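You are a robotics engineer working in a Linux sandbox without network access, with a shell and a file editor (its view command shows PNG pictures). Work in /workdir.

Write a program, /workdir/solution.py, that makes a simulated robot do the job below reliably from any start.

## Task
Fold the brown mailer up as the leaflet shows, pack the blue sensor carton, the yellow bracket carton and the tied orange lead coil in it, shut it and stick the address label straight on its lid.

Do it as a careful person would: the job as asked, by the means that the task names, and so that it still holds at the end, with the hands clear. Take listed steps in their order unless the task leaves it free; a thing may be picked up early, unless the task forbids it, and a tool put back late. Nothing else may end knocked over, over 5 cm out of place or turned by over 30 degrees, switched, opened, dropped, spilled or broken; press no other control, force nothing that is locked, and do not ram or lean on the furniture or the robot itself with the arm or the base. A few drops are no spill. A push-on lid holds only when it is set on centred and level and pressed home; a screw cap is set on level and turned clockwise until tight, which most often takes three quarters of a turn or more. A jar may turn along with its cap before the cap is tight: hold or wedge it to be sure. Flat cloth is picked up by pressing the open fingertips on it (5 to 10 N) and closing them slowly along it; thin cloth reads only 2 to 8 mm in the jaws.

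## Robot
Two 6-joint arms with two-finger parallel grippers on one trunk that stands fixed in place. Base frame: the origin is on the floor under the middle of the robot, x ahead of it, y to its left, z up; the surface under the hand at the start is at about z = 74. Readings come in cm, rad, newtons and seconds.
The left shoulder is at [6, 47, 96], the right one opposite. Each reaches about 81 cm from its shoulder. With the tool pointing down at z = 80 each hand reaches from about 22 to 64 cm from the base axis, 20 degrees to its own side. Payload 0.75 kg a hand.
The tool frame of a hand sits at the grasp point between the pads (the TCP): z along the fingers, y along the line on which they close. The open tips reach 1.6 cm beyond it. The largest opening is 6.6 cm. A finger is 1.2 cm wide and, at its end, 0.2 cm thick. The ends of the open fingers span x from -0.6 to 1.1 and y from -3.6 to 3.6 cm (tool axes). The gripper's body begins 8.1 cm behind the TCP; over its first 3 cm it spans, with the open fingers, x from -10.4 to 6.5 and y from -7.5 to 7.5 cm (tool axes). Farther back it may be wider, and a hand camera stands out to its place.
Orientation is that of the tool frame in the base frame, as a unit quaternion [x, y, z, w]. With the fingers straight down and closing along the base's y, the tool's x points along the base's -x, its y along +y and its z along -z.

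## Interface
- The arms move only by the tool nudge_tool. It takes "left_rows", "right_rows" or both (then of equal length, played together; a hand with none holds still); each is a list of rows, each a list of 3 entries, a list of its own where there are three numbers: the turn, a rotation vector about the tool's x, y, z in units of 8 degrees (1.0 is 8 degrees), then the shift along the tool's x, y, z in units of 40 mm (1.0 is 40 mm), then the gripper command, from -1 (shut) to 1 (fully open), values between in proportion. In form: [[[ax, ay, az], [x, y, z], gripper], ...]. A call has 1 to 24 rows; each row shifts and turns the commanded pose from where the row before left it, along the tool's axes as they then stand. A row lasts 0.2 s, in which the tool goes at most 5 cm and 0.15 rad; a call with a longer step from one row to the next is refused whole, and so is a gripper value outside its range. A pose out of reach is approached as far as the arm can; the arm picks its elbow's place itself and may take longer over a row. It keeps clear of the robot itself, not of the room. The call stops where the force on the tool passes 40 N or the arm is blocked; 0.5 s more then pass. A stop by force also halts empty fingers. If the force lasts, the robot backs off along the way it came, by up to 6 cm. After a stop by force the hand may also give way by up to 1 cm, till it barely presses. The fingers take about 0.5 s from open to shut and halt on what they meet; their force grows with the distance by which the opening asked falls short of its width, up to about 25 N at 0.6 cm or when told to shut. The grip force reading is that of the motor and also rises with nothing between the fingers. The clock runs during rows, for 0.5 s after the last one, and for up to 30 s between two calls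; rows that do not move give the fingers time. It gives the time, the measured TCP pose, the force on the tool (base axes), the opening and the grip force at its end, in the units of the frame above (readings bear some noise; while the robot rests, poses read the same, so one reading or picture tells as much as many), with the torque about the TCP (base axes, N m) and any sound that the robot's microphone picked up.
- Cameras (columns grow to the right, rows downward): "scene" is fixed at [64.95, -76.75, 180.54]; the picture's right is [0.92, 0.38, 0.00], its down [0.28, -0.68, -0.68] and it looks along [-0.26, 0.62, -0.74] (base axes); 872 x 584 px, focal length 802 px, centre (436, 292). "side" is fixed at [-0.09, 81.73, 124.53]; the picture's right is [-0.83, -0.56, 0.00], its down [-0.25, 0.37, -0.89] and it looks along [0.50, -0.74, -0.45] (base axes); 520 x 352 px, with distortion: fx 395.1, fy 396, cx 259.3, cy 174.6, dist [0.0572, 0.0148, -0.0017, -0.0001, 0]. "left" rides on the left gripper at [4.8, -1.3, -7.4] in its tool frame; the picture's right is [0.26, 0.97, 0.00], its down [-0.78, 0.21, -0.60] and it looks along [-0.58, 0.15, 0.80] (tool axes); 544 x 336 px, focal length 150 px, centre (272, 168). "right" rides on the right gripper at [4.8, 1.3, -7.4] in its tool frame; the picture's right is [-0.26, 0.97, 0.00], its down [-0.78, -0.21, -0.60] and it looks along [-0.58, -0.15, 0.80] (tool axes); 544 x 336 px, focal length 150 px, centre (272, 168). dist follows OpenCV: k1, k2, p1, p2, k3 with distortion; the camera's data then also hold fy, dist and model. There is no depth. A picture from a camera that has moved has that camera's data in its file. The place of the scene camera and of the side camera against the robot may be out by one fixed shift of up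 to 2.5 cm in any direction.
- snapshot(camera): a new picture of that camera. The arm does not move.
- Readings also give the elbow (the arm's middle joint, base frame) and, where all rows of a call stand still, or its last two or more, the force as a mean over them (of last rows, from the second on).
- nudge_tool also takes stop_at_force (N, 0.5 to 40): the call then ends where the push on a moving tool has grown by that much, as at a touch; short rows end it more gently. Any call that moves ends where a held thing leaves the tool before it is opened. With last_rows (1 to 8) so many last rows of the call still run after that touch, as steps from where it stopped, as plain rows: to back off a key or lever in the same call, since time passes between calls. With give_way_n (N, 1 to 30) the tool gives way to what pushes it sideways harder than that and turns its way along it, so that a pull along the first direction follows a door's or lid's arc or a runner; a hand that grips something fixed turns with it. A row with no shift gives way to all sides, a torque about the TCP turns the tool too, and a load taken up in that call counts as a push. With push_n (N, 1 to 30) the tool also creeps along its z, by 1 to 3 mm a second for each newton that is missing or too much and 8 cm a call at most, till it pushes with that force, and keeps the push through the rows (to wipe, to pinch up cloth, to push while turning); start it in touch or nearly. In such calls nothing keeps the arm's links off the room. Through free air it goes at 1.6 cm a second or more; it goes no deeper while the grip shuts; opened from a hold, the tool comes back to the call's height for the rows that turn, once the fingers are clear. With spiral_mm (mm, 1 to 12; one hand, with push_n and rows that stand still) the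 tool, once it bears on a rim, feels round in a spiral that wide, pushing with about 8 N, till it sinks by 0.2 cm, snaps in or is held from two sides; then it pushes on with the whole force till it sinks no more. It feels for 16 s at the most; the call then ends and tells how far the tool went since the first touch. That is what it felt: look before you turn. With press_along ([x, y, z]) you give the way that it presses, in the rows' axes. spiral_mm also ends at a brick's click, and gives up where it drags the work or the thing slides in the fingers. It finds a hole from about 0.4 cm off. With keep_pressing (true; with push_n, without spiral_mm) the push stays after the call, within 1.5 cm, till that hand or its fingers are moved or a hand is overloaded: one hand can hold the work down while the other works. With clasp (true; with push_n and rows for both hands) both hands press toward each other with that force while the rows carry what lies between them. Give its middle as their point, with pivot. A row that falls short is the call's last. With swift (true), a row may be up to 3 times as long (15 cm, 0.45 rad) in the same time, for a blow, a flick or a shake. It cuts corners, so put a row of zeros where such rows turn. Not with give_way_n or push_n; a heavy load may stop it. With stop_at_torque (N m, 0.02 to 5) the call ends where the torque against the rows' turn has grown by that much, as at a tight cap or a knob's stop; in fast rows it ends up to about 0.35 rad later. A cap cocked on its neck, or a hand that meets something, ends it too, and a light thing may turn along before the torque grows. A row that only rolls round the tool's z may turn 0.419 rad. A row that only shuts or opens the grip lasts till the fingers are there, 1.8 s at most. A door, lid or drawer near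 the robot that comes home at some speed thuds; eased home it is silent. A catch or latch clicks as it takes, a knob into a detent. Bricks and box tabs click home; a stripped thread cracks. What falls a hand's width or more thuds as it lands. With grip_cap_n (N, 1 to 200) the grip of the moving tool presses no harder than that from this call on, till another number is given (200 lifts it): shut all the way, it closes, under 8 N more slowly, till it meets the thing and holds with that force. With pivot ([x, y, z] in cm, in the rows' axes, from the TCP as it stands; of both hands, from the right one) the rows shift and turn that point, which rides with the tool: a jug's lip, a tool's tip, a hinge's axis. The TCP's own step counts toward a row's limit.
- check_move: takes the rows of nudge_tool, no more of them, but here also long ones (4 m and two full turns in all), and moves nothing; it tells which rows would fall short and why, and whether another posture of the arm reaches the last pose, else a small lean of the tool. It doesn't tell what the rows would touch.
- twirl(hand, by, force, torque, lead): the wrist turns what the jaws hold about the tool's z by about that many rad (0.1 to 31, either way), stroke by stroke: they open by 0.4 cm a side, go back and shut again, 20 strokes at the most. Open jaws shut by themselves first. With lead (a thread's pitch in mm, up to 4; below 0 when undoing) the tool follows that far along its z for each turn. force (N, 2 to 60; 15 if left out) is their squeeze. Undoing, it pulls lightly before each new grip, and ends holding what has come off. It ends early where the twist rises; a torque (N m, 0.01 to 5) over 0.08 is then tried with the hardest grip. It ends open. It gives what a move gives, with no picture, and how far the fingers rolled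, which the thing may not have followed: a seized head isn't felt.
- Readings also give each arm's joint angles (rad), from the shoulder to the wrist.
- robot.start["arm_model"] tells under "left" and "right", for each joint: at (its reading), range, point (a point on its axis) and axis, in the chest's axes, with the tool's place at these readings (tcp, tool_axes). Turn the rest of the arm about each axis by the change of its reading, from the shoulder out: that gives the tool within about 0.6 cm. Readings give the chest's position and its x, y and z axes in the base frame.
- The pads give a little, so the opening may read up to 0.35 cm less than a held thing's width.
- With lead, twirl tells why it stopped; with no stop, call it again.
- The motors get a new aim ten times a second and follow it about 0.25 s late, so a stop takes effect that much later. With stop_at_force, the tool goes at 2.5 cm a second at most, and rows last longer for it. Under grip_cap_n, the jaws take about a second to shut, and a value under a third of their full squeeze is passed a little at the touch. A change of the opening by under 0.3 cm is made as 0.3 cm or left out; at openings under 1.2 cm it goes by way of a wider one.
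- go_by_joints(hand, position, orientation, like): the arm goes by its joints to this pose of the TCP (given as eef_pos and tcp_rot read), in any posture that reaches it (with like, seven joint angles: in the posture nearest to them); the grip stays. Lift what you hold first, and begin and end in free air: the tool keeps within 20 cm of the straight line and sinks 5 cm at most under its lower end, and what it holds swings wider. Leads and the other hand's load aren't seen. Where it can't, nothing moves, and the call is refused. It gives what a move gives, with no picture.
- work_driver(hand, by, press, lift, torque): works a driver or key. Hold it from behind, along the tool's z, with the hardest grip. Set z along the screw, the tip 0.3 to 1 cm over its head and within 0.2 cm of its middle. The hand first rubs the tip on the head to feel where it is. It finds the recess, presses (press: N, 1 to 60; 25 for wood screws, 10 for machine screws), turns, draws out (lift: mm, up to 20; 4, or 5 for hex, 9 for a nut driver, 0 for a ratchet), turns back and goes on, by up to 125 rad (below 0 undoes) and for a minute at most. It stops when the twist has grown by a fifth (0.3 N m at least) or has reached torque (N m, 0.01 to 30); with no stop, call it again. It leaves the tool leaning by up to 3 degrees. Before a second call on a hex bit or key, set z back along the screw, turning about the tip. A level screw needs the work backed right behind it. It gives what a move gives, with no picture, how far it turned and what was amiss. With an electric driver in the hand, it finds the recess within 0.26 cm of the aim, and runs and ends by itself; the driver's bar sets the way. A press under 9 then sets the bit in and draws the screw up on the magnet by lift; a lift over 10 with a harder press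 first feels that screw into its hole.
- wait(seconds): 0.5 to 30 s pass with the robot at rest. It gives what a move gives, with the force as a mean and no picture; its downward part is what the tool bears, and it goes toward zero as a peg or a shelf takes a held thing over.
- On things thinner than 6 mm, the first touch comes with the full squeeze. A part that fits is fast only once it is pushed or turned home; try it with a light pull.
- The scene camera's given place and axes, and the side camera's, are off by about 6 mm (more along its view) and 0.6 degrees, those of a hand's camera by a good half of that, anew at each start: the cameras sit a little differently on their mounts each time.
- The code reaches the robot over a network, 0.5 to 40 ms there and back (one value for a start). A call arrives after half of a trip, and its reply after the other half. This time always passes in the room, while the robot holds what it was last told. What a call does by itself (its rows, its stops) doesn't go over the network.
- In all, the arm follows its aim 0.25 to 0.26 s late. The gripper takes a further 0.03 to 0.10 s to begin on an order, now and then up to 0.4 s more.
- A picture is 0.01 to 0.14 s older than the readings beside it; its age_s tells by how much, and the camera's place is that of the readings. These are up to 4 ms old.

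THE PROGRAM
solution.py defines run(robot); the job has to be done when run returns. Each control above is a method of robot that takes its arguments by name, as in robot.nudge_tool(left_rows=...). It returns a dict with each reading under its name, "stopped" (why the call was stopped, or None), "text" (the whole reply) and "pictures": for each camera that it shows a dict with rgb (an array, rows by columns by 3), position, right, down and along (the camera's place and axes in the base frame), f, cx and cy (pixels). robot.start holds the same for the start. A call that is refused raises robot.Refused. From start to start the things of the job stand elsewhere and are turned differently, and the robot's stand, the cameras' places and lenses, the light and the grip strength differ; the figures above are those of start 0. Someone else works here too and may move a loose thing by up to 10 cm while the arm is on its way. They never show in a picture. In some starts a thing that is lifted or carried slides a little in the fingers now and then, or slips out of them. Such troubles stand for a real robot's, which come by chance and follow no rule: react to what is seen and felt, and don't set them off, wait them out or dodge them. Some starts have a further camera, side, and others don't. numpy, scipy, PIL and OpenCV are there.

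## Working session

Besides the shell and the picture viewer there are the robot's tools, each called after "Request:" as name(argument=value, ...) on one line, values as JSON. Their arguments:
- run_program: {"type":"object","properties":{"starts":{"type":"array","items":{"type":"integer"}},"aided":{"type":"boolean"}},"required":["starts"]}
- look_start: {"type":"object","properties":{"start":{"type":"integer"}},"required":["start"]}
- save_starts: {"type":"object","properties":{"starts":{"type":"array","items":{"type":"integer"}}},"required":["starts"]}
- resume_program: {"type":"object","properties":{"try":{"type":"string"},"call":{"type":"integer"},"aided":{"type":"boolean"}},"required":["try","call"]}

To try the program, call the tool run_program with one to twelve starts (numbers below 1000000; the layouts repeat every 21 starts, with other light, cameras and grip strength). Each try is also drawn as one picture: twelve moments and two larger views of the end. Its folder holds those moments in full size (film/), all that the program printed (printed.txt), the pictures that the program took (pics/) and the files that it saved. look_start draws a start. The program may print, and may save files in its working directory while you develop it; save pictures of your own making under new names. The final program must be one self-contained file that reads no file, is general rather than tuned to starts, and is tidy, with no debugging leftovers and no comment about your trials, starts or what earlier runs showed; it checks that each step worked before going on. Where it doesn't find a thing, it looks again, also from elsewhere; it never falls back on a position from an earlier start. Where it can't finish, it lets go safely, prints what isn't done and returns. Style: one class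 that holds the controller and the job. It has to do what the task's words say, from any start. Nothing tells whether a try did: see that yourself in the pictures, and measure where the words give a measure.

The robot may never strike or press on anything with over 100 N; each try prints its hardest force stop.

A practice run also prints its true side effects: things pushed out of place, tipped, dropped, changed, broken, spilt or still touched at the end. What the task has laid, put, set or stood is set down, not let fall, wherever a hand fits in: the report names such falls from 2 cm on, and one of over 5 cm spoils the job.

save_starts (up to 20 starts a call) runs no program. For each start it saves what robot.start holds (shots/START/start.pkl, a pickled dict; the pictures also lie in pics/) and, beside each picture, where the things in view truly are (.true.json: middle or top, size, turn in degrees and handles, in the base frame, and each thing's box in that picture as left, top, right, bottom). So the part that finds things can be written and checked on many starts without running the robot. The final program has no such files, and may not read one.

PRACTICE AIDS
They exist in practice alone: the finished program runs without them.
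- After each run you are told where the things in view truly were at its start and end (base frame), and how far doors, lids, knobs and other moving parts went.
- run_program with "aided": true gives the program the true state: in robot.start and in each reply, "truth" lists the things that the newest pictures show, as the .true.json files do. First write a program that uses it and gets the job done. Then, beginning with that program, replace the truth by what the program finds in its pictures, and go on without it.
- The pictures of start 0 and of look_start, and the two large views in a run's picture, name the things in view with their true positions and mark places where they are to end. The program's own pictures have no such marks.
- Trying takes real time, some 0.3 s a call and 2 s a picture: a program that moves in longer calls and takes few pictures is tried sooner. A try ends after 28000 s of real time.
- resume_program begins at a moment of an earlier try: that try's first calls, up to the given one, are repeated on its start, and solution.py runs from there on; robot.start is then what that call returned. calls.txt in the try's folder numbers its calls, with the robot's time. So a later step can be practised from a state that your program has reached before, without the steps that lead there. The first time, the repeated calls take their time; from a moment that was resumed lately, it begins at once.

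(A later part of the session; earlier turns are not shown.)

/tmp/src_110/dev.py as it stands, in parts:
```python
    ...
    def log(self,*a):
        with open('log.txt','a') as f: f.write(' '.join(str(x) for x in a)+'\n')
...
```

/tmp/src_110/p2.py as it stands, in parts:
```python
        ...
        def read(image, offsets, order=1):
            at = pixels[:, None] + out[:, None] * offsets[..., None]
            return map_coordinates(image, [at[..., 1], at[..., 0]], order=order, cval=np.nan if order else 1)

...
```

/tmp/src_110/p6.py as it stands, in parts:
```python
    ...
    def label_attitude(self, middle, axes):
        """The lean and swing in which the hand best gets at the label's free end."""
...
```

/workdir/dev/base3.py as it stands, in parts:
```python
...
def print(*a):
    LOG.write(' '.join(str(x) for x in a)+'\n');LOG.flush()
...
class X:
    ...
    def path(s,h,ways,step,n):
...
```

```bash
cd /workdir; cat runs/111_start78/log.txt | cut -c1-900; cat src/p1.py
```

```text
  label [ 33.34 -33.42  81.9 ] -8.0 0.02
49 0
unreachable 1 {'gap': 5, 'p': array([ 35.37, -11.7 ,   7.6 ]), 'finger': 1, 'R': array([[ 0.97, -0.15, -0.19],
       [-0.05, -0.89,  0.45],
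       [-0.23, -0.42, -0.88]])} 1.0 [ 1.12 -0.25  2.72 -1.21  0.78  0.7 ]
unreachable 1 {'gap': 5, 'p': array([ 35.36, -11.73,   7.6 ]), 'finger': 1, 'R': array([[ 0.97, -0.14, -0.18],
       [-0.04, -0.87,  0.49],
       [-0.23, -0.47, -0.85]])} 1.0 [ 1.12 -0.25  2.72 -1.21  0.78  0.7 ]
unreachable 1 {'gap': 5, 'p': array([ 35.35, -11.77,   7.6 ]), 'finger': 1, 'R': array([[ 0.97, -0.14, -0.17],
       [-0.03, -0.85,  0.53],
       [-0.22, -0.52, -0.83]])} 1.0 [ 1.12 -0.25  2.72 -1.21  0.78  0.7 ]
unreachable 1 {'p': array([35.67, -9.89,  7.6 ]), 'finger': 1, 'R': array([[ 0.98, -0.14, -0.17],
       [-0.02, -0.82,  0.58],
       [-0.21, -0.56, -0.8 ]])} 1.0 [ 0.64 -0.11  2.81 -2.27  0.21  1.45]
{'stopped': 'None', 'text': 'every row is in reach', 'every row is in reach': '', 'truth': "[{'name': 'brown mailer', 'centre': [39.2, 3.4, 74.1], 'size': [18.6, 11.3, 0.3], 'yaw': -88.0, 'tilt': 0, 'foot_top_z': [74.0, 74.3]}, {'name': 'blue sensor carton', 'centre': [39.9, 8.7, 75.2], 'size': [7.4, 3.6, 1.8], 'yaw': 2.0, 'tilt': 0, 'foot_top_z': [74.3, 76.1]}, {'name': 'brown mailer inside', 'top': [39.6, 3.4, 74.3], 'size': [14.2, 8.6], 'yaw': -88.0}, {'name': 'yellow bracket carton',", 'pictures': '{}'}
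-15 25:X 28:X 31:X 34:X 37:- 40:- 43:- 46:1.0 49:0.3 52:0.8 55:1.1
-8 25:- 28:- 31:- 34:- 37:- 40:- 43:- 46:0.6 49:1.2 52:0.7 55:1.0
{'stopped': 'None', 'text': "right hand would fall short: row 1, 2, 3, 4, 5, 6 (row 1: the arm would meet the robot's body; short by 0.9 cm and 0.017 rad; no clear posture reaches the last pose from here; it does with the tool turned by [-0.07, 0.209, -0.14] rad about the base axes)", 'right hand would fall short': "row 1, 2, 3, 4, 5, 6 (row 1: the arm would meet the robot's body; short by 0.9 cm and 0.017 rad; no clear posture reaches the last pose from here; it does with the tool turned by [-0.07, 0.209, -0.14] rad about the base axes)", 'truth': "[{'name': 'brown mailer', 'centre': [39.2, 3.4, 74.1], 'size': [18.6, 11.3, 0.3], 'yaw': -88.0, 'tilt': 0, 'foot_top_z': [74.0, 74.3]}, {'name': 'blue sensor carton', 'centre': [39.9, 8.7, 75.2], 'size': [7.4, 3.6, 1.8], 'yaw': 2.0, 'tilt': 0, 'foot_top_z': [74.3, 76.1]}, {'name': 'brown mailer inside', 'top': [39.6, 3.4, 74.3], 'size': [14.2
0 25:- 28:- 31:- 34:- 37:- 40:- 43:- 46:- 49:1.2 52:0.6 55:0.9
8 25:- 28:- 31:- 34:- 37:- 40:- 43:- 46:- 49:0.9 52:0.5 55:1.0
15 25:- 28:- 31:- 34:- 37:- 40:- 43:- 46:- 49:1.0 52:0.5 55:1.1
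end t=764 calls 495

    # ------------------------------------------------------------------ arms

    def reading(self, hand):
        return (np.array(self.last[NAME[hand] + '_eef_pos'], float),
                Rotation.from_quat(self.last[NAME[hand] + '_tcp_rot']).as_matrix())

    def joints(self, hand):
        return inverse(hand, *self.reading(hand))

    def opening(self, hand):
        return self.last[NAME[hand] + '_finger_gap']

    def mailer_frame(self, state=None):
        x, y, yaw = (self.state if state is None else state)[PLACE]
        return np.array([x, y, BENCH_Z]), spin(UP, yaw)

    def local(self, point):
        origin, axes = self.mailer_frame()
        return (np.asarray(point, float) - origin) @ axes

    def world(self, point):
        origin, axes = self.mailer_frame()
        return origin + np.asarray(point, float) @ axes.T

    def pose(self, hand, q=None):
        """The calibrated TCP pose in the mailer's frame, as read or at the joint readings q."""
        error = self.state[HAND_STATE[hand]]
        point, frame = forward(hand, (self.joints(hand) if q is None else q) + error[:6])[:2]
        return self.local(point + error[6:9]), self.mailer_frame()[1].T @ frame

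    def solve(self, hand, point, frame):
        """The joint readings for a TCP pose in the mailer's frame, or None where it is out of reach."""
        error = self.state[HAND_STATE[hand]]
        q = inverse(hand, self.world(point) - error[6:9], self.mailer_frame()[1] @ frame)
        reached = q[2] > .25 and (q - error[:6] > JOINT_LOW).all() and (q - error[:6] < JOINT_HIGH).all()
        return q - error[:6] if reached else None

    def tip(self, hand, finger=0):
        """Where a fingertip (+1 or -1 along the tool's y, 0 between the two) is."""
        point, frame = self.pose(hand)
        return point + frame @ [0, finger * self.opening(hand) / 2, TIP]

    def felt(self, hand):
        return np.array(self.last[NAME[hand] + '_force']) @ self.mailer_frame()[1]

    def settle(self, hand):
        """Plan on from where the hand is, not from where it was sent."""
        self.aim[hand] = self.joints(hand)

    def resting_pose(self, hand, force=np.zeros(3)):
        """The pose to command so that a hand stays where it is."""
        return self.compensate(hand, [(self.joints(hand), 0, force)])[0][0][:2]

    def take_over(self, hand):
        """Give a hand its pose outright: rows are steps from the commanded pose, which is then known again."""
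        point, frame = self.resting_pose(hand)
        with suppress(self.robot.Refused):
            self.last = self.robot.go_by_joints(hand=NAME[hand], position=point.tolist(), like=list(self.last[NAME[hand] + '_joint angles']),
                                                orientation=Rotation.from_matrix(frame).as_quat().tolist())
            self.log('   took over', hand, self.last['stopped'], (self.reading(hand)[0] - point).round(2))  #D
            if not self.last['stopped']:
                self.command[hand], self.unsure = (point, frame), self.unsure - {hand}

    def swing_and_roll(self, hand, point, frame):
        """The tool's lean as a rotation vector, and its roll, unwrapped about the wrist's middle."""
        axis = np.cross(frame[:, 2], UP)
        swing = axis / (np.linalg.norm(axis) + 1e-9) * np.arccos(np.clip(-frame[2, 2], -1, 1))
        middle = bearing(self.world(point - WRIST * frame[:, 2]) - SHOULDER[hand]) + np.pi - self.state[PLACE[2]]
        return np.r_[swing, middle + wrap(bearing(spin(swing).T @ frame[:, 0]) - middle)]

    def trace(self, hand, ways, step):
        """Cut way points into rows of (joint readings, opening, force).

        A way point may give: p, the place of a fingertip; finger, which one; R, the tool's axes; gap;
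        F, the force to bear on the work; step, the longest step; rows, the least number of rows;
        sweep, to go straight in the joints' space instead of the room's, as is done where the straight way is barred.
        """
        rows = [(self.aim[hand], self.gap[hand], self.force[hand])]
        for way in ways:
            q, gap, force = rows[-1]
            point, frame = self.pose(hand, q)
            lever = np.array([0, way.get('finger', 0) / 2, 0])
            start = point + frame @ (lever * gap + TIP * UP)
            end, end_frame = np.array(way.get('p', start), float), way.get('R', frame)
            end_gap, end_force = way.get('gap', gap), np.array(way.get('F', force), float)
            attitude = self.swing_and_roll(hand, start, frame)
            change = self.swing_and_roll(hand, end, end_frame) - attitude
            if np.trace(frame.T @ end_frame) > 2.7:
                change[3] = wrap(change[3])
            count = int(np.ceil(max(way.get('rows', 1), np.linalg.norm(end - start) / way.get('step', step),
                                    np.linalg.norm(change) / .125, abs(end_gap - gap) / 1.7)))
            path = []
            for t in np.arange(1, count + 1) / count:
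                *swing, roll = attitude + t * change
                frame, width = spin(swing) @ tool(np.degrees(roll)), gap + t * (end_gap - gap)
                path.append(self.solve(hand, start + t * (end - start) - frame @ (lever * width + TIP * UP), frame))
            if path[-1] is None:
                self.log('unreachable', hand, way, t, rows[-1][0])  #D
                raise RuntimeError(f'the {NAME[hand]} hand cannot reach where it has to')
            if way.get('sweep') or any(p is None for p in path) or np.abs(np.diff([q] + path, axis=0)).max() > 1:
                if not way.get('sweep'): self.log('SWEPT', hand, way, q)  #D
                path = np.linspace(q, path[-1], 2 + int(np.abs((path[-1] - q) * [1.5, 1.5, 1.5, 1, 1, 1]).sum() / .18))[1:]
            rows += [(p, gap + t * (end_gap - gap), force + t * (end_force - force))
                     for p, t in zip(path, np.arange(1, len(path) + 1) / len(path))]
        return rows[1:]

    def compensate(self, hand, rows):
        """The poses to command so that the soft joints follow the rows, and bear their own weight and the rows' forces."""
        mark, run, poses = self.joints(hand), np.zeros(6), []
        for q, gap, force in rows:
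            moved = np.abs(q - mark) > .001
            heading = np.where(moved, np.sign(q - mark), self.heading[hand])
            run = run * (heading == self.heading[hand]) + np.abs(q - mark) * moved
            mark, self.heading[hand] = np.where(moved, q, mark), heading
            point, _, axes, points = forward(hand, q)
            torque = np.cross(axes, point - points) @ self.mailer_frame()[1] @ force / 100
            links = np.diff([*points, point], axis=0) * LINK_LOAD[:, None]
            weight = np.cross(np.cumsum(links[::-1], 0)[::-1], axes)[:, 2] / 100
            learnt = (self.lag[hand][0] * (1 + heading) + self.lag[hand][1] * (1 - heading)) / 2
            lead = learnt + heading * (FRICTION + LOAD_FRICTION * np.abs(weight - torque)) + (torque - SAG * weight) / STIFFNESS
            poses.append((*forward(hand, q + lead)[:2], gap))
        return poses, run

    def play(self, poses, carrying=False):
        """Send hands through commanded poses, {hand: [(point, axes, opening)]}. True unless they were stopped.

        A call also ends at a row that falls short, and when card slips from between the fingers; unless a thing
        is carried, the hands are then sent on.
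        """
        count, done, slips = max(map(len, poses.values())), 0, 0
        while done < count:
            rows, at, marks = {NAME[hand] + '_rows': [] for hand in poses}, dict(self.command), []
            while done < count and len(marks) < 24:
                steps = {hand: (p[done][0] - at[hand][0], Rotation.from_matrix(at[hand][1].T @ p[done][1]).as_rotvec())
                         for hand, p in poses.items()}
                parts = 1 + int(max(max(np.linalg.norm(a) / 4.8, np.linalg.norm(b) / .145) for a, b in steps.values()))
                for hand, (shift, twist) in steps.items():
                    point, frame = at[hand]
                    rows[NAME[hand] + '_rows'].append([(np.degrees(twist) / 8 / parts).tolist(), (shift @ frame / 4 / parts).tolist(),
                                                       float(np.clip(2 * poses[hand][done][2] / OPEN - 1, -1, 1))])
                    at[hand] = point + shift / parts, frame @ spin(twist / parts)
                marks.append((done, dict(at)))
                done += parts == 1
            self.last = self.robot.nudge_tool(**rows)
            self.clicks += self.last.get('heard', '').count('click')
            self.heard()  #D
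            stop = self.last['stopped']
            short = {hand: text for hand in poses for key, text in self.last.items() if key.startswith(NAME[hand] + ' hand out of reach')}
            if stop or short: self.log('!!!', self.robot.n, stop, short)  #D
            row = re.search(r'row (\d+)', stop or ' '.join(short.values()))
            reached, at = marks[min(int(row[1]), len(marks)) - 1 if row else -1]
            if not stop:
                self.command = {**at, **{hand: self.resting_pose(hand, self.force[hand]) for hand in short}}
                done, self.unsure = reached + 1 if short else done, self.unsure | set(short)
                continue
            idle = {hand: (*at[hand], self.gap[hand]) for hand in NAME if hand not in poses}
            self.command, self.unsure = {hand: self.resting_pose(hand) for hand in NAME}, set(NAME)
            if 'left the tool' in stop and not carrying and slips < 5:
                poses, done, slips = {**poses, **{hand: [pose] * count for hand, pose in idle.items()}}, reached, slips + 1
                continue
            for hand in poses:
                self.force[hand] = np.zeros(3)
                self.settle(hand)
            if any(self.force[hand].any() for hand in idle):
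                self.play({hand: [pose] for hand, pose in idle.items()})
            return False
        return True

    def move(self, ways, step=3., free=True, carrying=False):
        """Move one hand or both, {hand: way points}; in free air the joints' lag is learnt. True if not stopped."""
        for hand in self.unsure & set(ways):
            if free and not self.force[hand].any() and self.tip(hand)[2] > 7:
                self.take_over(hand)
        traces = {hand: self.trace(hand, way if isinstance(way, list) else [way], step) for hand, way in ways.items()}
        count = max(map(len, traces.values()))
        poses, runs, before = {}, {}, dict(self.command)
        for hand, trace in traces.items():
            poses[hand], runs[hand] = self.compensate(hand, [trace[((i + 1) * len(trace) - 1) // count] for i in range(count)])
            self.aim[hand], self.gap[hand], self.force[hand] = trace[-1]
        if not self.play(poses, carrying):
            return False
        for hand in ways:
            gentle = np.linalg.norm(poses[hand][-1][0] - ([before[hand]] + poses[hand])[-2][0]) < 1.4
            if free and gentle and not self.force[hand].any() and hand not in self.unsure:
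                miss = np.clip(self.aim[hand] - self.joints(hand), -.01, .01) * (runs[hand] > .01)
                self.lag[hand] += miss * (.45 + .15 * np.outer([1, -1], self.heading[hand]))
        return True

    def go(self, hand, p=None, R=None, free=True, **way):
        """Move one hand to one way point."""
        way.update({key: value for key, value in (('p', p), ('R', R)) if value is not None})
        return self.move({hand: way}, free=free)
```

```bash
cd /workdir; grep -n -A14 "  label" runs/110_start78/log.txt | cut -c1-420 | head -60; cat src/p0.py
```

```text
260:  label [ 33.31 -33.35  81.94] -8.0 0.03
261-  442 label found [[[33.6, -33.0, 81.5], -97.0, 0, [81.5, 81.6]]] F [-2.  3.  0.] gap 6.58 err [-0.3  0.3  0.1]
262:  label [ 32.76 -32.76  82.  ] -7.9 0.02
263-!!! 446 None {1: "row 6 (row 6: the arm would meet the robot's body; short by 0.3 cm and 0.0 rad)"}
264-!!! 447 None {1: "row 1 (row 1: the arm would meet the robot's body; short by 0.8 cm and 0.017 rad)"}
265-!!! 448 None {1: "row 1 (row 1: the arm would meet the robot's body; short by 0.9 cm and 0.0 rad)"}
266-!!! 449 None {1: "row 1 (row 1: the arm would meet the robot's body; short by 1.3 cm and 0.0 rad)"}
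267-!!! 450 None {1: "row 1 (row 1: the arm would meet the robot's body; short by 1.6 cm and 0.017 rad)"}
268-!!! 451 None {1: "row 1 (row 1: the arm would meet the robot's body; short by 1.8 cm and 0.017 rad)"}
269-!!! 452 None {1: "row 1 (row 1: the arm would meet the robot's body; short by 2.0 cm and 0.017 rad)"}
270-!!! 453 None {1: "row 1 (row 1: the arm would meet the robot's body; short by 1.8 cm and 0.017 rad)"}
271-!!! 454 None {1: "row 13 (row 13: the arm would meet the robot's body; short by 0.4 cm and 0.0 rad)"}
272-!!! 455 None {1: "row 1 (row 1: the arm would meet the robot's body; short by 1.1 cm and 0.017 rad)"}
273-!!! 456 None {1: "row 1 (row 1: the arm would meet the robot's body; short by 1.1 cm and 0.017 rad)"}
274-!!! 457 None {1: "row 1 (row 1: the arm would meet the robot's body; short by 1.0 cm and 0.017 rad)"}
275-!!! 458 None {1: "row 1 (row 1: the arm would meet the robot's body; short by 1.1 cm and 0.017 rad)"}
276-  458 label pinched [[[33.6, -33.0, 81.5], -97.0, 0, [81.5, 81.6]]] F [0. 0. 2.] gap 0.0 err [-0.1  0.9  0.5]
--
284:  label [ 33.07 -33.3   81.94] -8.2 0.02
285-  471 label found [[[33.6, -33.0, 81.5], -97.0, 0, [81.4, 81.6]]] F [-1.  2.  0.] gap 6.4 err [-0.4  0.1  0.2]
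286:  label [ 32.74 -32.78  81.99] -7.9 0.02
287-!!! 475 None {1: "row 8 (row 8: the arm would meet the robot's body; short by 0.4 cm and 0.0 rad)"}
288-!!! 476 None {1: "row 19 (row 19: the arm would meet the robot's body; short by 0.4 cm and 0.0 rad)"}
289-!!! 477 None {1: "row 1 (row 1: the arm would meet the robot's body; short by 0.3 cm and 0.017 rad)"}
290-!!! 478 None {1: "row 1 (row 1: the arm would meet the robot's body; short by 0.3 cm and 0.017 rad)"}
291-  479 label pinched [[[33.6, -33.0, 81.5], -97.0, 0, [81.4, 81.6]]] F [ 0. -2.  2.] gap 0.03 err [0.1 0.1 0.2]
292- look pic112 l ok 393 0.50 [ 39.5   2.8 -88.6] err [ 0.3 -0.6 -0.6] front=89 back=90(91) lid=87(91) tuck=89(88) fearL=89(90) bearL=89(90) outerL=90(90) ridgeL=80(80) innerL=99(99) wingL=90(89) fearR=90 bearR=90 outerR=90 ridgeR=80 innerR=99 wingR=90
293-== ck label2 482 t=828
294-   took over 1 None [-0.48 -0.18 -0.82]
295- look pic113 l ok 299 0.50 [ 39.5   2.8 -88.8] err [ 0.3 -0.6 -0.8] front=89(89) back=90 lid=87(91) tuck=89(88) fearL=89 bearL=89 outerL=90 ridgeL=80(80) innerL=99 wingL=90 fearR=90(90) bearR=90(90) outerR=90(90) ridgeR=80(95) innerR=99(85) wingR=90(88)
296:  label [40.78 -0.   83.64] 2.7 0.06
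297-  487 label hover [[[40.7, 0.8, 83.7], -88.0, 31, [81.8, 85.7]]] F [ 3. -1.  2.] gap 0.03 err [-0.1  0.1 -0.1]
298-arm [-0.71 -6.6   3.2 ] 7.334476667575462 [ 0.   -0.69 -1.48]
299-  488 label touch [[[40.7, 0.8, 83.7], -88.0, 31, [81.8, 85.7]]] F [ 3. -1.  2.] gap 0.03 err [ 0.1  0.1 -0.1]
300-  489 label laid [[[40.7, 0.8, 83.7], -88.0, 31, [81.8, 85.7]]] F [ 3. -0.  2.] gap 0.03 err [0.2 0.2 0.1]
301-  492 t=853 land l tip [2.4 2.8 6.3] err [ 0.1 -0.1  0.6] F [-2. -2.  6.] gap 0.0 25.7
302-  493 label pressed [[[40.7, 0.8, 83.7], -88.0, 31, [81.8, 85.7]]] F [ 2. -1.  1.] gap 0.03 err [0.2 0.2 0. ]
303-== ck pressed 493 t=854
304-  494 label opened [[[40.7, 0.8, 83.7], -88.0, 31, [81.8, 85.7]]] F [ 0. -0. -3.] gap 2.55 err [ 0.3 -0.1 -0.2]
305-!!! 495 None {1: "row 12 (row 12: the arm would meet the robot's body; short by 0.4 cm and 0.0 rad)"}
306-!!! 496 None {1: "row 1 (row 1: the arm would meet the robot's body; short by 1.3 cm and 0.017 rad)"}
307-   took over 1 None [ 0.04 -0.64 -1.82]
308- look pic114 l ok 212 0.25 [ 39.6   2.7 -88.6] err [ 0.1 -0.4 -0.6] front=89 back=90(91) lid=87(91) tuck=89 fearL=89(90) bearL=89(90) outerL=90(90) ridgeL=80(81) innerL=99(99) wingL=90(89) fearR=90(90) bearR=90 outerR=90 ridgeR=80(95) innerR=99 wingR=90
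309:  label [40.14  0.31 79.95] -1.1 0.02
310-  513 label end [[[40.0, 0.8, 79.9], -89.0, 2, [79.7, 80.1]]] F [-1.  1. -0.] gap 6.33 err [-0.   0.1  0.3]
311-== ck s13 513 t=902
312-DONE
313-end t=911 calls 519
"""Fold a die-cut mailer, pack it, shut it and label it, with two arms and their hand cameras.

Lengths are in cm, forces in N, and angles in degrees unless they are joint readings or estimator
states. The job is written in the mailer's frame: origin under the middle of its floor, u to the
right, v toward the lid, z up. A hand, like a side of the mailer, is -1 (left) or +1 (right).
"""
import re
from contextlib import suppress

import cv2
import numpy as np
from scipy.ndimage import map_coordinates
from scipy.spatial.transform import Rotation

LEFT, RIGHT = -1, 1
NAME = {LEFT: 'left', RIGHT: 'right'}
WALL = {1: 'back', -1: 'front'}
U, V, UP = np.eye(3)
BENCH_Z = 74.0

# Arm: shoulders, links and joint ranges (rad).
SHOULDER = {LEFT: np.array([6., 47., 96.]), RIGHT: np.array([6., -47., 96.])}
UPPER_ARM, FOREARM, WRIST = np.array([5.955, 0., 30.]), 30., 19.97
JOINT_LOW = np.array([-3.0, -1.78, .07, -3.0, .15, -3.0])
JOINT_HIGH = np.array([3.0, 1.19, 3.07, 3.0, 2.16, 3.0])
OPEN, TIP = 6.6, 1.6

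# Per joint: its stiffness (N m / rad), the weight on the end of its link, and how far friction makes it trail, unloaded
# (rad) and for its load (rad / N m). SAG is the share of the weight to which the joints give way.
STIFFNESS, LINK_LOAD, SAG = np.array([43., 265., 227., 78., 37., 10.4]), np.array([0, 19, 11.5, 0, 0, 3.6]), .7
FRICTION, LOAD_FRICTION = np.array([[5.5, .2, 6, 2, 2.2, 5], [0, 2, .8, 0, 0, 0]]) / 1000

# The trunk's plate, and two points of the gripper (tool axes) with how far they must stay ahead of it.
BASE_FRONT, BASE_TOP = 17.5, 83.
HAND_BULK = ((-9 * UP, 8.5), (-9 * U - 11.5 * UP, 2.5))

# An open fingertip's corner (tool axes); in the left camera, the two borders that leave it and their normals (px).
FINGER_CORNER = np.array([.85, 3.36, TIP])
FINGER_BORDERS = {-1: [[(-30, 3), (-.1, -1)], [(-.8, 13), (1, .06)]], 1: [[(27, 14), (.46, -.89)], [(-5, 11), (-.91, -.42)]]}

# Die-cut: for each panel its parent, a point on its crease, the crease's axis and its outline.
CARD = .3
PANELS = {
    'floor': (None, None, None, [(-9.32, -5.65), (9.32, -5.65), (9.32, 5.65), (-9.32, 5.65)]),
    'front': ('floor', (0, -5.65), -U, [(-9, -11.36), (-1, -11.36), (-.7, -10.65), (0, -10.35), (.7, -10.65),
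                                        (1, -11.36), (9, -11.36), (9, -5.65), (-9, -5.65)]),
    'back': ('floor', (0, 5.65), U, [(-9, 5.65), (9, 5.65), (9, 11.45), (-9, 11.45)]),
    'lid': ('back', (0, 11.45), U, [(-8.2, 11.45), (8.2, 11.45), (8.2, 22.42), (-8.2, 22.42)]),
    'tuck': ('lid', (0, 22.42), U, [(-7.7, 22.42), (7.7, 22.42), (7.7, 26), (7.3, 27.1), (6.1, 27.7),
                                    (-6.1, 27.7), (-7.3, 27.1), (-7.7, 26)]),
}
SIDE_PANELS = {
    'front ear': ('front', 9, [(9, -11.2), (11.6, -11), (14, -9.6), (14, -6.3), (13.7, -5.9), (9, -5.9)]),
    'back ear': ('back', 9, [(9, 5.9), (13.7, 5.9), (14, 6.3), (14, 9.6), (11.6, 11), (9, 11.2)]),
    'outer': ('floor', 9.32, [(9.32, -5.65), (15.13, -5.65), (15.13, 5.65), (9.32, 5.65)]),
    'ridge': ('outer', 15.13, [(15.13, -5.35), (15.81, -5.35), (15.81, 5.35), (15.13, 5.35)]),
    'inner': ('ridge', 15.81, [(15.81, -5.35), (21.25, -5.05), (21.25, -4), (21.65, -3.8), (21.65, -2.2),
                               (21.25, -2), (21.25, 2), (21.65, 2.2), (21.65, 3.8), (21.25, 4), (21.25, 5.05),
                               (15.81, 5.35)]),
    'wing': ('lid', 8.2, [(8.2, 11.5), (9.6, 12), (10.75, 13), (11.9, 14.5), (13, 16.3), (13, 19.9), (8.2, 21.8)]),
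}
PANELS.update({(name, s): ((parent, s) if parent in SIDE_PANELS else parent, (s * crease, 0), -s * V,
                           [(s * u, v) for u, v in outline[::s]])
               for s in NAME for name, (parent, crease, outline) in SIDE_PANELS.items()})

# Spots by which the flat blank may be dragged, and the frame in which the mailer stands square to the robot.
DRAG_SPOTS = np.array([(s * u, v, 0.) for s in NAME for u, v in ((18.5, -2.5), (18.5, 2.5), (12, -3), (12, 3), (11.5, 8.3), (11.3, -8.3), (6, -8.7),
                                                                (10.7, 17), (4, 19.5), (1, 23.5), (5, 14), (2, -8))])
SQUARE = np.array([[0., 1, 0], [-1, 0, 0], [0, 0, 1]])

# While a wall is cranked over by an ear: the wall's angles, and the ear's that keep the hand off the bench.
EAR_PATH = {1: ((0, 20, 60, 90, 120, 170), (78, 60, 25, -5, -45, -78)),
            -1: ((0, 20, 40, 70, 90, 150, 170), (88, 88, 75, 22, 2, -45, -47))}

# Rolling a side wall over: u and z of the inner fingertip, the tool's lean, its opening and its pitch.
ROLL_ENTRY = ((22, 8, 35, 0, 0), (23, 1.6, 40, 0, 0), (21.5, 1.6, 48, 0, 0), (19.8, 1.9, 52, 0, 0), (18.6, 2, 52, 0, 0))
ROLL_OVER = ((16.6, 4.7, 60, 0, 0), (14.4, 7.2, 60, 3, 0), (11.8, 8.3, 60, 5.4, 0), (9.5, 8.7, 60, 5.4, 0),
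             (7.9, 8.5, 60, 5.4, 0), (6.6, 7.6, 55, 5.4, 3), (6.1, 6.2, 50, 5.4, 7), (6.1, 4.7, 35, 4.4, 13),
             (6.2, 3.6, 18, 3.8, 19), (6.3, 2.5, 6, 3.7, 24), (6.4, 1.2, 0, 3.7, 30))
ROLL_AGAIN = ((19, 11, 45, 5.4, 0), (17, 8.6, 60, 5.4, 0)) + ROLL_OVER[2:]
ROLL_SQUEEZE = ((7.2, 1.4, -4, 2.6, 30), (7.8, 1.6, -4, 1.9, 30), (8.3, 1.8, -4, 1.2, 30), (8.6, 1.9, -4, .2, 30))

# Pushing the tuck under the lid: its angle, the fingertip's distance from its crease, and the force that it takes.
TUCK_SWEEP = ((30, 3.6, 0), (45, 3.8, .5), (60, 4, 1), (75, 4.3, 1.5), (90, 4.6, 2), (106, 4.6, 2.5), (122, 4.5, 2.5))
LID_HINGE, LID_LENGTH, LID_TOP = np.array([0, 5.65, 5.95]), 10.97, 6.1

# The label: its size, its height on the feeder (base frame), and its middle on the lid.
LABEL_SIZE, LABEL_Z, LABEL_PLACE = (8., 6.), 81.5, np.array([2.3, .15, LID_TOP])

# The goods, in the order of packing: their size; the point where the jaws take them, and the jaws' width before and
# after; their place in the mailer, how far they are slid left to it, and the tool's lean there.
GOODS = {'blue sensor carton': ((7.4, 3.6, 1.8), (np.zeros(3), OPEN, 4.4), (-5.1, .6, 1.2, -12)),
         'yellow bracket carton': ((5.6, 3.6, 1.8), (-V, OPEN, 4.3), (-.7, 1.6, 1.5, 0)),
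         'orange lead coil': ((5.2, 5.2, 1.7), (-2 * U, 3.2, 2.7), (4.6, -1.3, 0, 0))}

# Where the left hand has room to turn, and where both hands reach all of the folded mailer (base frame).
FREE, HANDY = np.array([38., 42., BENCH_Z]), np.array([39.5, 2.5])

# The plan of the bench: the base-frame places of its cells.
CELL = .5
PLAN = np.dstack([*np.mgrid[8:86:CELL, -58:76:CELL], np.full((156, 268), BENCH_Z)])

# Estimator state: per hand 6 joint offsets, 3 of base shift and 6 of camera mount; then a twist of
# the camera that holds for one picture only, the mailer's x, y and yaw, and its crease angles.
HAND_STATE = {LEFT: np.arange(15), RIGHT: np.arange(15, 30)}
WOBBLE, PLACE = np.arange(30, 36), np.arange(36, 39)
CREASE = {name: 38 + i for i, name in enumerate(PANELS) if i}
HAND_SPREAD = [.035] * 6 + [.5] * 3 + [.3] * 3 + [.007] * 3
WOBBLE_SPREAD = [.1] * 3 + [.005] * 3


def unit(v):
    return np.asarray(v, float) / np.linalg.norm(v)


def spin(axis, rad=1.):
    """The matrix of a turn by the rotation vector axis * rad."""
    return cv2.Rodrigues(np.asarray(axis, float) * rad)[0]


def turn(axis, degrees):
    return spin(axis, np.radians(degrees))


def wrap(rad):
    return (rad + np.pi) % (2 * np.pi) - np.pi


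def bearing(v):
    return np.arctan2(v[1], v[0])


def tool(camera_side, lean=0., toward=0.):
    """Tool axes: fingers down with the camera at that bearing, then the tips leant toward a bearing."""
    return turn(turn(UP, toward) @ -V, lean) @ turn(UP, camera_side) @ np.diag([1., -1., -1.])


def inward(hand, lean, camera_side=-90., toward=180., pitch=0.):
    """Tool axes for a hand that leans in from its own side and pitches its tips toward the lid.

    The bearings are the right hand's, and are mirrored for the left.
    """
    return turn(turn(UP, 90 + hand * (toward - 90)) @ -V, lean) @ turn(U, pitch) @ tool(90 + hand * (camera_side - 90))


def forward(hand, q):
    """TCP, tool axes, and each joint's axis and a point on it."""
    point, frame, axes, points = SHOULDER[hand], np.eye(3), [], []
    links = (0 * UP, UPPER_ARM, FOREARM * UP, 0 * UP, 0 * UP, WRIST * UP)
    for angle, axis, link in zip(q, (UP, V, V, UP, V, UP), links):
        axes.append(frame @ axis)
        points.append(point)
        frame = frame @ spin(axis, angle)
        point = point + frame @ link
    return point, frame, np.array(axes), np.array(points)


def inverse(hand, point, frame):
    """Joint angles for a TCP pose, elbow up; beyond reach, those of the stretched arm."""
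    wrist = point - WRIST * frame[:, 2] - SHOULDER[hand]
    out, far, upper = np.hypot(*wrist[:2]), np.linalg.norm(wrist), np.linalg.norm(UPPER_ARM)
    waist = bearing(wrist)
    first = np.arctan2(out, wrist[2]) - np.arccos(min((upper ** 2 + far ** 2 - FOREARM ** 2) / (2 * upper * far), 1))
    second = np.arctan2(out - upper * np.sin(first), wrist[2] - upper * np.cos(first)) % (2 * np.pi)
    shoulder = first - np.arctan2(UPPER_ARM[0], UPPER_ARM[2])
    rest = (spin(UP, waist) @ spin(V, second)).T @ frame
    return np.array([waist, shoulder, second - shoulder, np.arctan2(rest[1, 2], rest[0, 2]),
                     np.arccos(np.clip(rest[2, 2], -1, 1)), np.arctan2(rest[2, 1], -rest[2, 0])])


class MailerJob:
    """The arms' controller, the estimator of the mailer's state, and the job itself."""

    def __init__(self, robot):
        self.robot, self.last = robot, robot.start
        self.state = np.zeros(39 + len(CREASE))
        self.cover = np.diag(np.square(HAND_SPREAD * 2 + WOBBLE_SPREAD + [0.] * (3 + len(CREASE))) + 1e-6)
        self.command, self.aim, self.gap, self.force, self.heading, self.lag, self.mount = ({} for _ in range(7))
        for hand in NAME:
            point, frame = self.command[hand] = self.reading(hand)
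            place, axes = self.stated_camera(self.last['pictures'][NAME[hand]])
            self.mount[hand] = frame.T @ (place - point), frame.T @ axes
            self.aim[hand], self.force[hand] = self.joints(hand), np.zeros(3)
            self.gap[hand] = min(self.opening(hand), OPEN)
            self.heading[hand], self.lag[hand] = np.zeros(6), np.zeros((2, 6))
        self.unsure, self.cast, self.clicks, self.packing = set(NAME), {}, 0, False
        self.tips = []  #D
        self.state[PLACE] = 35, 0, -np.pi / 2
        self.bench_edge, self.leaflet, self.goods, self.views = 33., 58., {}, []
```

```bash
cd /workdir; cat > /tmp/la.py <<'E'
import re,glob,sys,numpy as np,collections
sys.path.insert(0,'/workdir')
src=''.join(open(f'/workdir/src/p{i}.py').read() for i in range(9))
ns={};exec(src,ns)
J=ns['MailerJob'];b=J.__new__(J)
res=collections.defaultdict(list)
for f in sorted(glob.glob('runs/*/log.txt')):
    n=int(f.split('/')[1][:3])
    if n<70: continue
    t=open(f).read()
    m=re.findall(r'label found \[\[\[([-\d., ]+)\], ([-\d.]+)',t)
    if not m: continue
    st=int(f.split('start')[1].split('/')[0])
    p=np.array(eval(m[0][0]));yaw=float(m[0][1])
    i=t.index('label found');j=t.index('label pinched') if 'label pinched' in t else len(t)
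    res[st%21].append((p,yaw,len(m),t[i:j].count('!!!')))
for k in sorted(res):
    p,yaw=res[k][0][:2]
    print(k,p,yaw,b.label_attitude(p,ns['turn'](ns['UP'],yaw+90)),[(r[2],r[3]) for r in res[k]], {tuple(r[0]) for r in res[k]}.__len__())
E
python3 /tmp/la.py; cat src/p8.py
```

```text
0 [ 43.2 -31.8  81.5] -99.0 (55, 0) [(1, 0), (1, 0), (1, 0)] 1
1 [ 41.4 -35.2  81.5] -76.0 (55, 15) [(1, 0), (1, 0)] 1
2 [ 30.8 -34.5  81.5] -102.0 (37, 0) [(1, 0), (1, 0), (1, 0)] 1
3 [ 34.9 -35.6  81.5] -73.0 (43, 8) [(1, 0), (1, 0), (1, 0), (1, 0), (1, 0)] 1
4 [ 31.3 -39.9  81.5] -71.0 (31, 15) [(1, 0), (1, 0)] 1
5 [ 47.  -37.1  81.5] -84.0 (55, 15) [(1, 0), (1, 0), (1, 0)] 1
6 [ 48.7 -37.6  81.5] -74.0 (43, 15) [(1, 0), (1, 0), (1, 0)] 1
7 [ 51.3 -37.9  81.5] -57.0 (55, 0) [(1, 0), (1, 0), (1, 0)] 1
8 [ 46.5 -34.1  81.5] -91.0 (55, 8) [(1, 0)] 1
9 [ 42.  -32.5  81.5] -91.0 (55, 0) [(1, 0), (1, 0)] 1
10 [ 50.1 -38.3  81.5] -68.0 (28, -8) [(1, 0), (1, 0), (1, 0)] 1
11 [ 42.8 -32.4  81.5] -125.0 (55, 0) [(1, 0), (1, 0), (1, 0), (1, 0)] 1
12 [ 50.2 -33.3  81.5] -85.0 (55, 8) [(1, 0), (1, 0), (1, 0), (1, 0)] 1
13 [ 40.5 -38.4  81.5] -60.0 (55, -8) [(1, 0), (1, 0), (1, 0), (1, 0)] 1
14 [ 42.  -38.3  81.5] -86.0 (55, 15) [(1, 0), (1, 0)] 1
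15 [ 33.6 -33.   81.5] -97.0 (46, 0) [(1, 0), (2, 2), (2, 13)] 1
16 [ 38.4 -39.5  81.5] -104.0 (55, 0) [(1, 0), (1, 0)] 1
17 [ 49.5 -32.8  81.5] -90.0 (55, 8) [(1, 0), (1, 0)] 1
18 [ 36.6 -39.4  81.5] -57.0 (55, -8) [(1, 0)] 1
19 [ 42.8 -34.   81.5] -102.0 (55, 0) [(1, 0), (1, 0), (1, 0), (1, 0), (1, 0)] 1
20 [ 27.2 -33.1  81.5] -118.0 (34, 8) [(1, 2)] 1

    # ------------------------------------------------------------------ the job

    def gaze_at(self, middle, u, v, distance, side, lean, hands=(LEFT, RIGHT)):
        """Bring each hand's camera to bear on a spot on its own side of a place (base frame). Their views."""
        self.move({hand: self.from_base(self.gaze(middle + SQUARE @ [hand * u, v, 0], distance, SQUARE @ inward(hand, lean, side)))
                   for hand in hands})
        return [self.snap(hand) for hand in hands]

    def rest(self, hand):
        """Take a hand up and out to its own side."""
        self.move({hand: [dict(p=self.tip(hand) * [1, 1, 0] + max(self.tip(hand)[2], 16) * UP, F=[0, 0, 0]),
                          self.from_base(dict(p=[34, 3 - hand * 24, BENCH_Z + 20], R=SQUARE @ inward(hand, 20), gap=OPEN))]})

    def locate_blank(self, views):
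        """Find the flat blank anywhere on the bench: in these views or, failing that, in new ones."""
        for y in (0, 8, -8, None):
            found = self.find_blank(views)
            if found:
                self.state[PLACE] = found
                self.expect(shift=2.5, yaw=4)
                return
            if y is not None:
                views = self.gaze_at(np.array([36, y, BENCH_Z]), 15, 0, 26, -90, 5)
        raise RuntimeError('the blank is nowhere to be seen')

    def survey(self):
        """Find the blank, learn from it where the hands truly are, and find the goods."""
        self.views = [self.prepare(hand, dict(self.last['pictures'][NAME[hand]])) for hand in NAME]
        self.measure_bench(self.views)
        self.locate_blank(self.views)
        for posture in ((15, 0, 24, -90, 5), (15, 3, 20, 0, 10), (13, 0, 20, 90, 5), (15, -3, 22, 0, 15), (6, 3, 16, -90, 25), (2, -5, 20, -90, 45)):
            views = self.gaze_at(np.clip(self.world(5 * V), [36, -5, 0], [max(self.leaflet - 24, 37), 8, 99]), *posture)
            for view in views:
                self.sight_fingertips(view)
                if not self.absorb(view):
                    self.locate_blank(views)
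                    self.absorb(view)
            self.views += views
        self.measure_bench(self.views[2:])
        self.log('bench', self.bench_edge, self.leaflet)  #D
        self.rest(RIGHT)
        self.find_goods(*GOODS)

    def overview(self, hands=(LEFT, RIGHT), flat=False):
        """Look at the mailer with these hands; where it is not as expected, search more widely. The views."""
        for attempt in range(4):
            views = self.gaze_at(self.world(4 * V * flat + 2 * UP), 9, -4 - 2 * flat, 15 + 5 * min(attempt, 2), -90, 40, hands)
            if sum([self.absorb(view) for view in views]) >= (1 if attempt else len(hands)):
                return views
            if flat:
                self.locate_blank(views)
            else:
                self.expect(shift=1 + 2.5 * attempt, yaw=3 + 5 * attempt)
        raise RuntimeError('the mailer is not where it should be')

    def starting_x(self):
        return np.clip(min(self.leaflet - 28.5, max(self.bench_edge + 9, 32)), 30, 36.3)

    def working_x(self):
        return np.clip(self.bench_edge + 10, 41, 43.5)

    def clear_bench(self):
        """Move the goods out of the way of the folding, and to where they can be taken for packing."""
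        pivots = np.array([self.world(4 * V)[:2], [self.working_x() + 4, 6], [self.starting_x() + 4, 9]])
        for name in sorted(GOODS, key=lambda name: -self.goods[name][0][1]) * 3:
            place = self.goods[name][0][:2]
            in_the_way = np.linalg.norm(pivots - place, axis=1).min() < 29.5 or abs(place[0] - self.working_x()) < 10 and place[1] < 46
            if in_the_way or not self.choose_grip(name, False):
                self.park(name)

    def place_blank(self):
        """Drag the blank square to the robot, its lid just short of the leaflet."""
        goal = np.array([self.starting_x(), 9, -np.pi / 2])
        for _ in range(10):
            self.overview(flat=True)
            miss = goal - self.state[PLACE]
            if np.abs(miss[:2]).max() < 1.2 and abs(wrap(miss[2])) < .07:
                self.state[PLACE[2]] = goal[2] - wrap(miss[2])
                return
            self.drag(*goal[:2])
        raise RuntimeError('the blank would not slide to its place')

    def raise_wall(self, end):
        """Stand the back (+1) or the front (-1) wall up."""
        wall, ear = WALL[end], WALL[end] + ' ear'
        for _ in range(4):
            frame = inward(RIGHT, 0, 90, pitch=10 * (self.state[PLACE[0]] > 37))
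            self.go(RIGHT, [9, -2, 12], frame, gap=OPEN)
            self.hold(RIGHT, 5.6, -1.5, frame, OPEN)
            self.expect(shift=.2, yaw=1)
            self.inspect(LEFT, [-10, 5 * end, 0])
            angle = self.pinch_ear(end)
            if angle:
                self.crank_wall(end, angle, self.working_x(), 6)
                self.expect({wall: 90, (ear, LEFT): -12 - 8 * end, (ear, RIGHT): -30 - 12 * end}, 8, shift=.7, yaw=3)
                self.expect({'lid': 0}, 3)
            else:
                self.let_go(LEFT)
                self.expect({(ear, LEFT): 15}, 15, shift=.5, yaw=2)
            self.rise(RIGHT, height=13)
            self.overview()
            self.peek()  #D
            if self.angle(wall) > 70:
                return
            if self.angle(wall) > 15:
                break
        raise RuntimeError(f'the {wall} wall does not stand')

    def fold_ears(self, hand):
        """Fold both ears of a side in, while the other hand holds the other side's flap down."""
        frame, ends = inward(-hand, 12, 180), list(WALL)
        for _ in range(3):
            self.go(-hand, [-hand * 19, -2, 12], frame, gap=OPEN)
            self.hold(-hand, -hand * 18.5, 0, frame, OPEN)
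            for end in ends:
                self.fold_ear(hand, end)
                self.expect({(WALL[end] + ' ear', hand): 86}, 5, shift=.3, yaw=1)
            self.expect({name: self.angle(name) - 3 for name in WALL.values()}, 5)
            self.rise(-hand)
            views = self.overview()
            ends = [end for end in WALL if self.sticks_out((WALL[end] + ' ear', hand), views)]
            self.log('ears out', ends)  #D
            if not ends:
                return
        raise RuntimeError(f'a {NAME[hand]} ear does not stay in')

    def take_front(self, hand):
        for _ in range(3):
            if self.pinch_front(hand):
                return
            self.let_go(hand)
            self.expect({'front': self.angle('front')}, 6, shift=1, yaw=3)
            self.overview()
        raise RuntimeError('the front wall could not be gripped')

    def lock_side(self, hand):
        """Roll a side wall over its ears and lock it, while the other hand holds the mailer by its front wall."""
        flap, raised, self.clicks = [(part, hand) for part in ('outer', 'ridge', 'inner')], False, 0
        for _ in range(4):
            self.take_front(-hand)
            self.slide(-hand, *((39.5, 11.3) if hand == RIGHT else (44, 4)))
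            self.expect({'front': 89}, 2, shift=.5, yaw=2)
            self.inspect(hand, [hand * 11, -3, 2])
            if not raised:
                self.get_under(hand, 21.3 if hand == LEFT else 9.5)
            raised |= self.roll_wall(hand, ROLL_AGAIN if raised else ROLL_OVER) > .6
            if self.clicks:
                break
            self.let_go(-hand)
            self.expect(zip(flap, np.multiply(raised, (60, 45, 75))), 5 + 15 * raised, shift=1, yaw=3)
            self.expect({wall: self.angle(wall) - 2 for wall in WALL.values()}, 5)
            self.overview()
        else:
            raise RuntimeError(f'the {NAME[hand]} wall did not lock')
        self.expect({**dict(zip(flap, (90, 80, 99))), ('front ear', hand): 90, ('back ear', hand): 90}, .5)
        if hand == RIGHT:
            self.rest(hand)
            self.slide(-hand, *HANDY)
        self.let_go(-hand)
        self.expect({'back': 88}, 3, shift=.5, yaw=1.5)
        self.overview()

    def pack_goods(self):
        self.packing = True
        self.rest(RIGHT)
        for name in GOODS:
            self.pack(name)
        self.ferry(FREE, SQUARE @ inward(LEFT, 10, 180), 14)

    def view_lid(self, angles, spread, hands=(LEFT,)):
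        """Look at the lid, expecting its creases to stand near these angles."""
        self.expect(angles, spread, shift=.8, yaw=3)
        self.move({hand: self.gaze([hand * 5, -2, 7], 14, inward(hand, 42)) for hand in hands})
        if not self.look(*hands):
            self.overview(hands)

    def fold_tuck(self):
        """Crease the tuck; a mailer that has strayed is first slid back."""
        for _ in range(4):
            self.view_lid({'lid': 0}, 2, NAME)
            if (np.abs(self.state[PLACE] - [*HANDY, -np.pi / 2]) > (2.5, 3, .12)).any():
                hand = LEFT if self.state[PLACE[1]] > -2 else RIGHT
                self.rest(-hand)
                self.take_front(hand)
                self.slide(hand, *HANDY)
                self.let_go(hand)
            elif self.crease_tuck(LEFT):
                self.expect({'tuck': 46}, 6, shift=.5, yaw=1)
                self.go(LEFT, [-16, 0, 24], inward(LEFT, 25, 0))
                return
        raise RuntimeError('the tuck could not be gripped')

    def shut(self):
        """Put the wings in, and shut the lid with the tuck inside the front wall."""
        for _ in range(7):
            home = False
            if self.lid_angle() + self.angle('tuck') > 150:
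                home = self.press_lid(LEFT)
            elif self.ready_lid():
                self.view_lid({name: self.angle(name) for name in ('lid', 'tuck')}, 5)
                self.ck('wings')  #D
                self.close_lid(LEFT)
            else:
                self.view_lid({name: self.angle(name) for name in ('lid', ('wing', LEFT), ('wing', RIGHT))}, 6, NAME)
                continue
            self.view_lid({'lid': 70, 'tuck': 85}, 15, NAME)
            self.peek()  #D
            if home and self.lid_angle() > 79:
                self.expect({'lid': 91, 'tuck': 89}, 2)
                return
            if self.lid_angle() < 40:
                self.view_lid({('wing', hand): 55 for hand in NAME}, 10, NAME)
        raise RuntimeError('the lid is not shut')

    def ready_lid(self):
        """Bring the lid to half shut, its wings inside and the mailer held. False if the wings could not be gripped."""
        if self.lid_angle() < 40:
            return self.enter_wings()
        self.pin_lid(RIGHT)
        if self.lid_angle() > 55:
            self.lift_lid(LEFT)
        return True

    def stick_label(self):
        """Take the label off its feeder, stick it on the lid, and check that it sits straight."""
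        for _ in range(3):
            seen = self.find_label()
            if not seen:
                raise RuntimeError('the label is not on its feeder')
            self.lab('found')  #D
            swing = self.take_label(*seen)
            self.view_lid({}, 0)
            self.ck('label')  #D
            if self.lay_label(swing):
                break
        else:
            raise RuntimeError('the label could not be peeled off')
        self.rub_label()
        self.move({LEFT: self.gaze(LABEL_PLACE, 12, inward(LEFT, 25))})
        view, axes = self.snap(LEFT), self.mailer_frame()[1] @ turn(UP, 90)
        self.absorb(view)
        seen = self.see_label(view, self.world(LABEL_PLACE), axes, 3)
        self.lab('end')  #D
        if not seen or abs(seen[1][:, 0] @ axes[:, 1]) > .1:
            raise RuntimeError('the label is not seen straight on the lid')

    def steps(self):
        return (('find the blank and the goods', self.survey), ('move the goods aside', self.clear_bench),
                ('lay the blank square', self.place_blank),
                ('raise the back wall', lambda: self.raise_wall(1)), ('raise the front wall', lambda: self.raise_wall(-1)),
                ('fold the left ears in', lambda: self.fold_ears(LEFT)), ('fold the right ears in', lambda: self.fold_ears(RIGHT)),
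                ('lock the left wall', lambda: self.lock_side(LEFT)), ('lock the right wall', lambda: self.lock_side(RIGHT)),
                ('pack the goods', self.pack_goods), ('crease the tuck', self.fold_tuck), ('shut the lid', self.shut),
                ('stick the label on', self.stick_label))

    def withdraw(self, hand):
        """Set down what a hand still carries, let go, and take the hand clear."""
        self.settle(hand)
        if hand == LEFT and not self.gap[hand] and self.opening(hand) > 1:
            self.set_down(self.tip(hand) * [1, 1, 0] + .5 * UP)
        self.let_go(hand, min(self.opening(hand) + 2, OPEN))
        self.rest(hand)

    def run(self):
        left = list(self.steps())
        try:
            while left:
                left[0][1]()
                del left[0]
            print('The mailer is folded, packed, shut and labelled.')
        except (RuntimeError, self.robot.Refused) as trouble:
            print(f'Stopped: {trouble}. Not done:', ', '.join(what for what, _ in left))
        for hand in NAME:
            try:
                self.withdraw(hand)
            except (RuntimeError, self.robot.Refused) as trouble:
                print(f'The {NAME[hand]} hand stays where it is: {trouble}.')
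```

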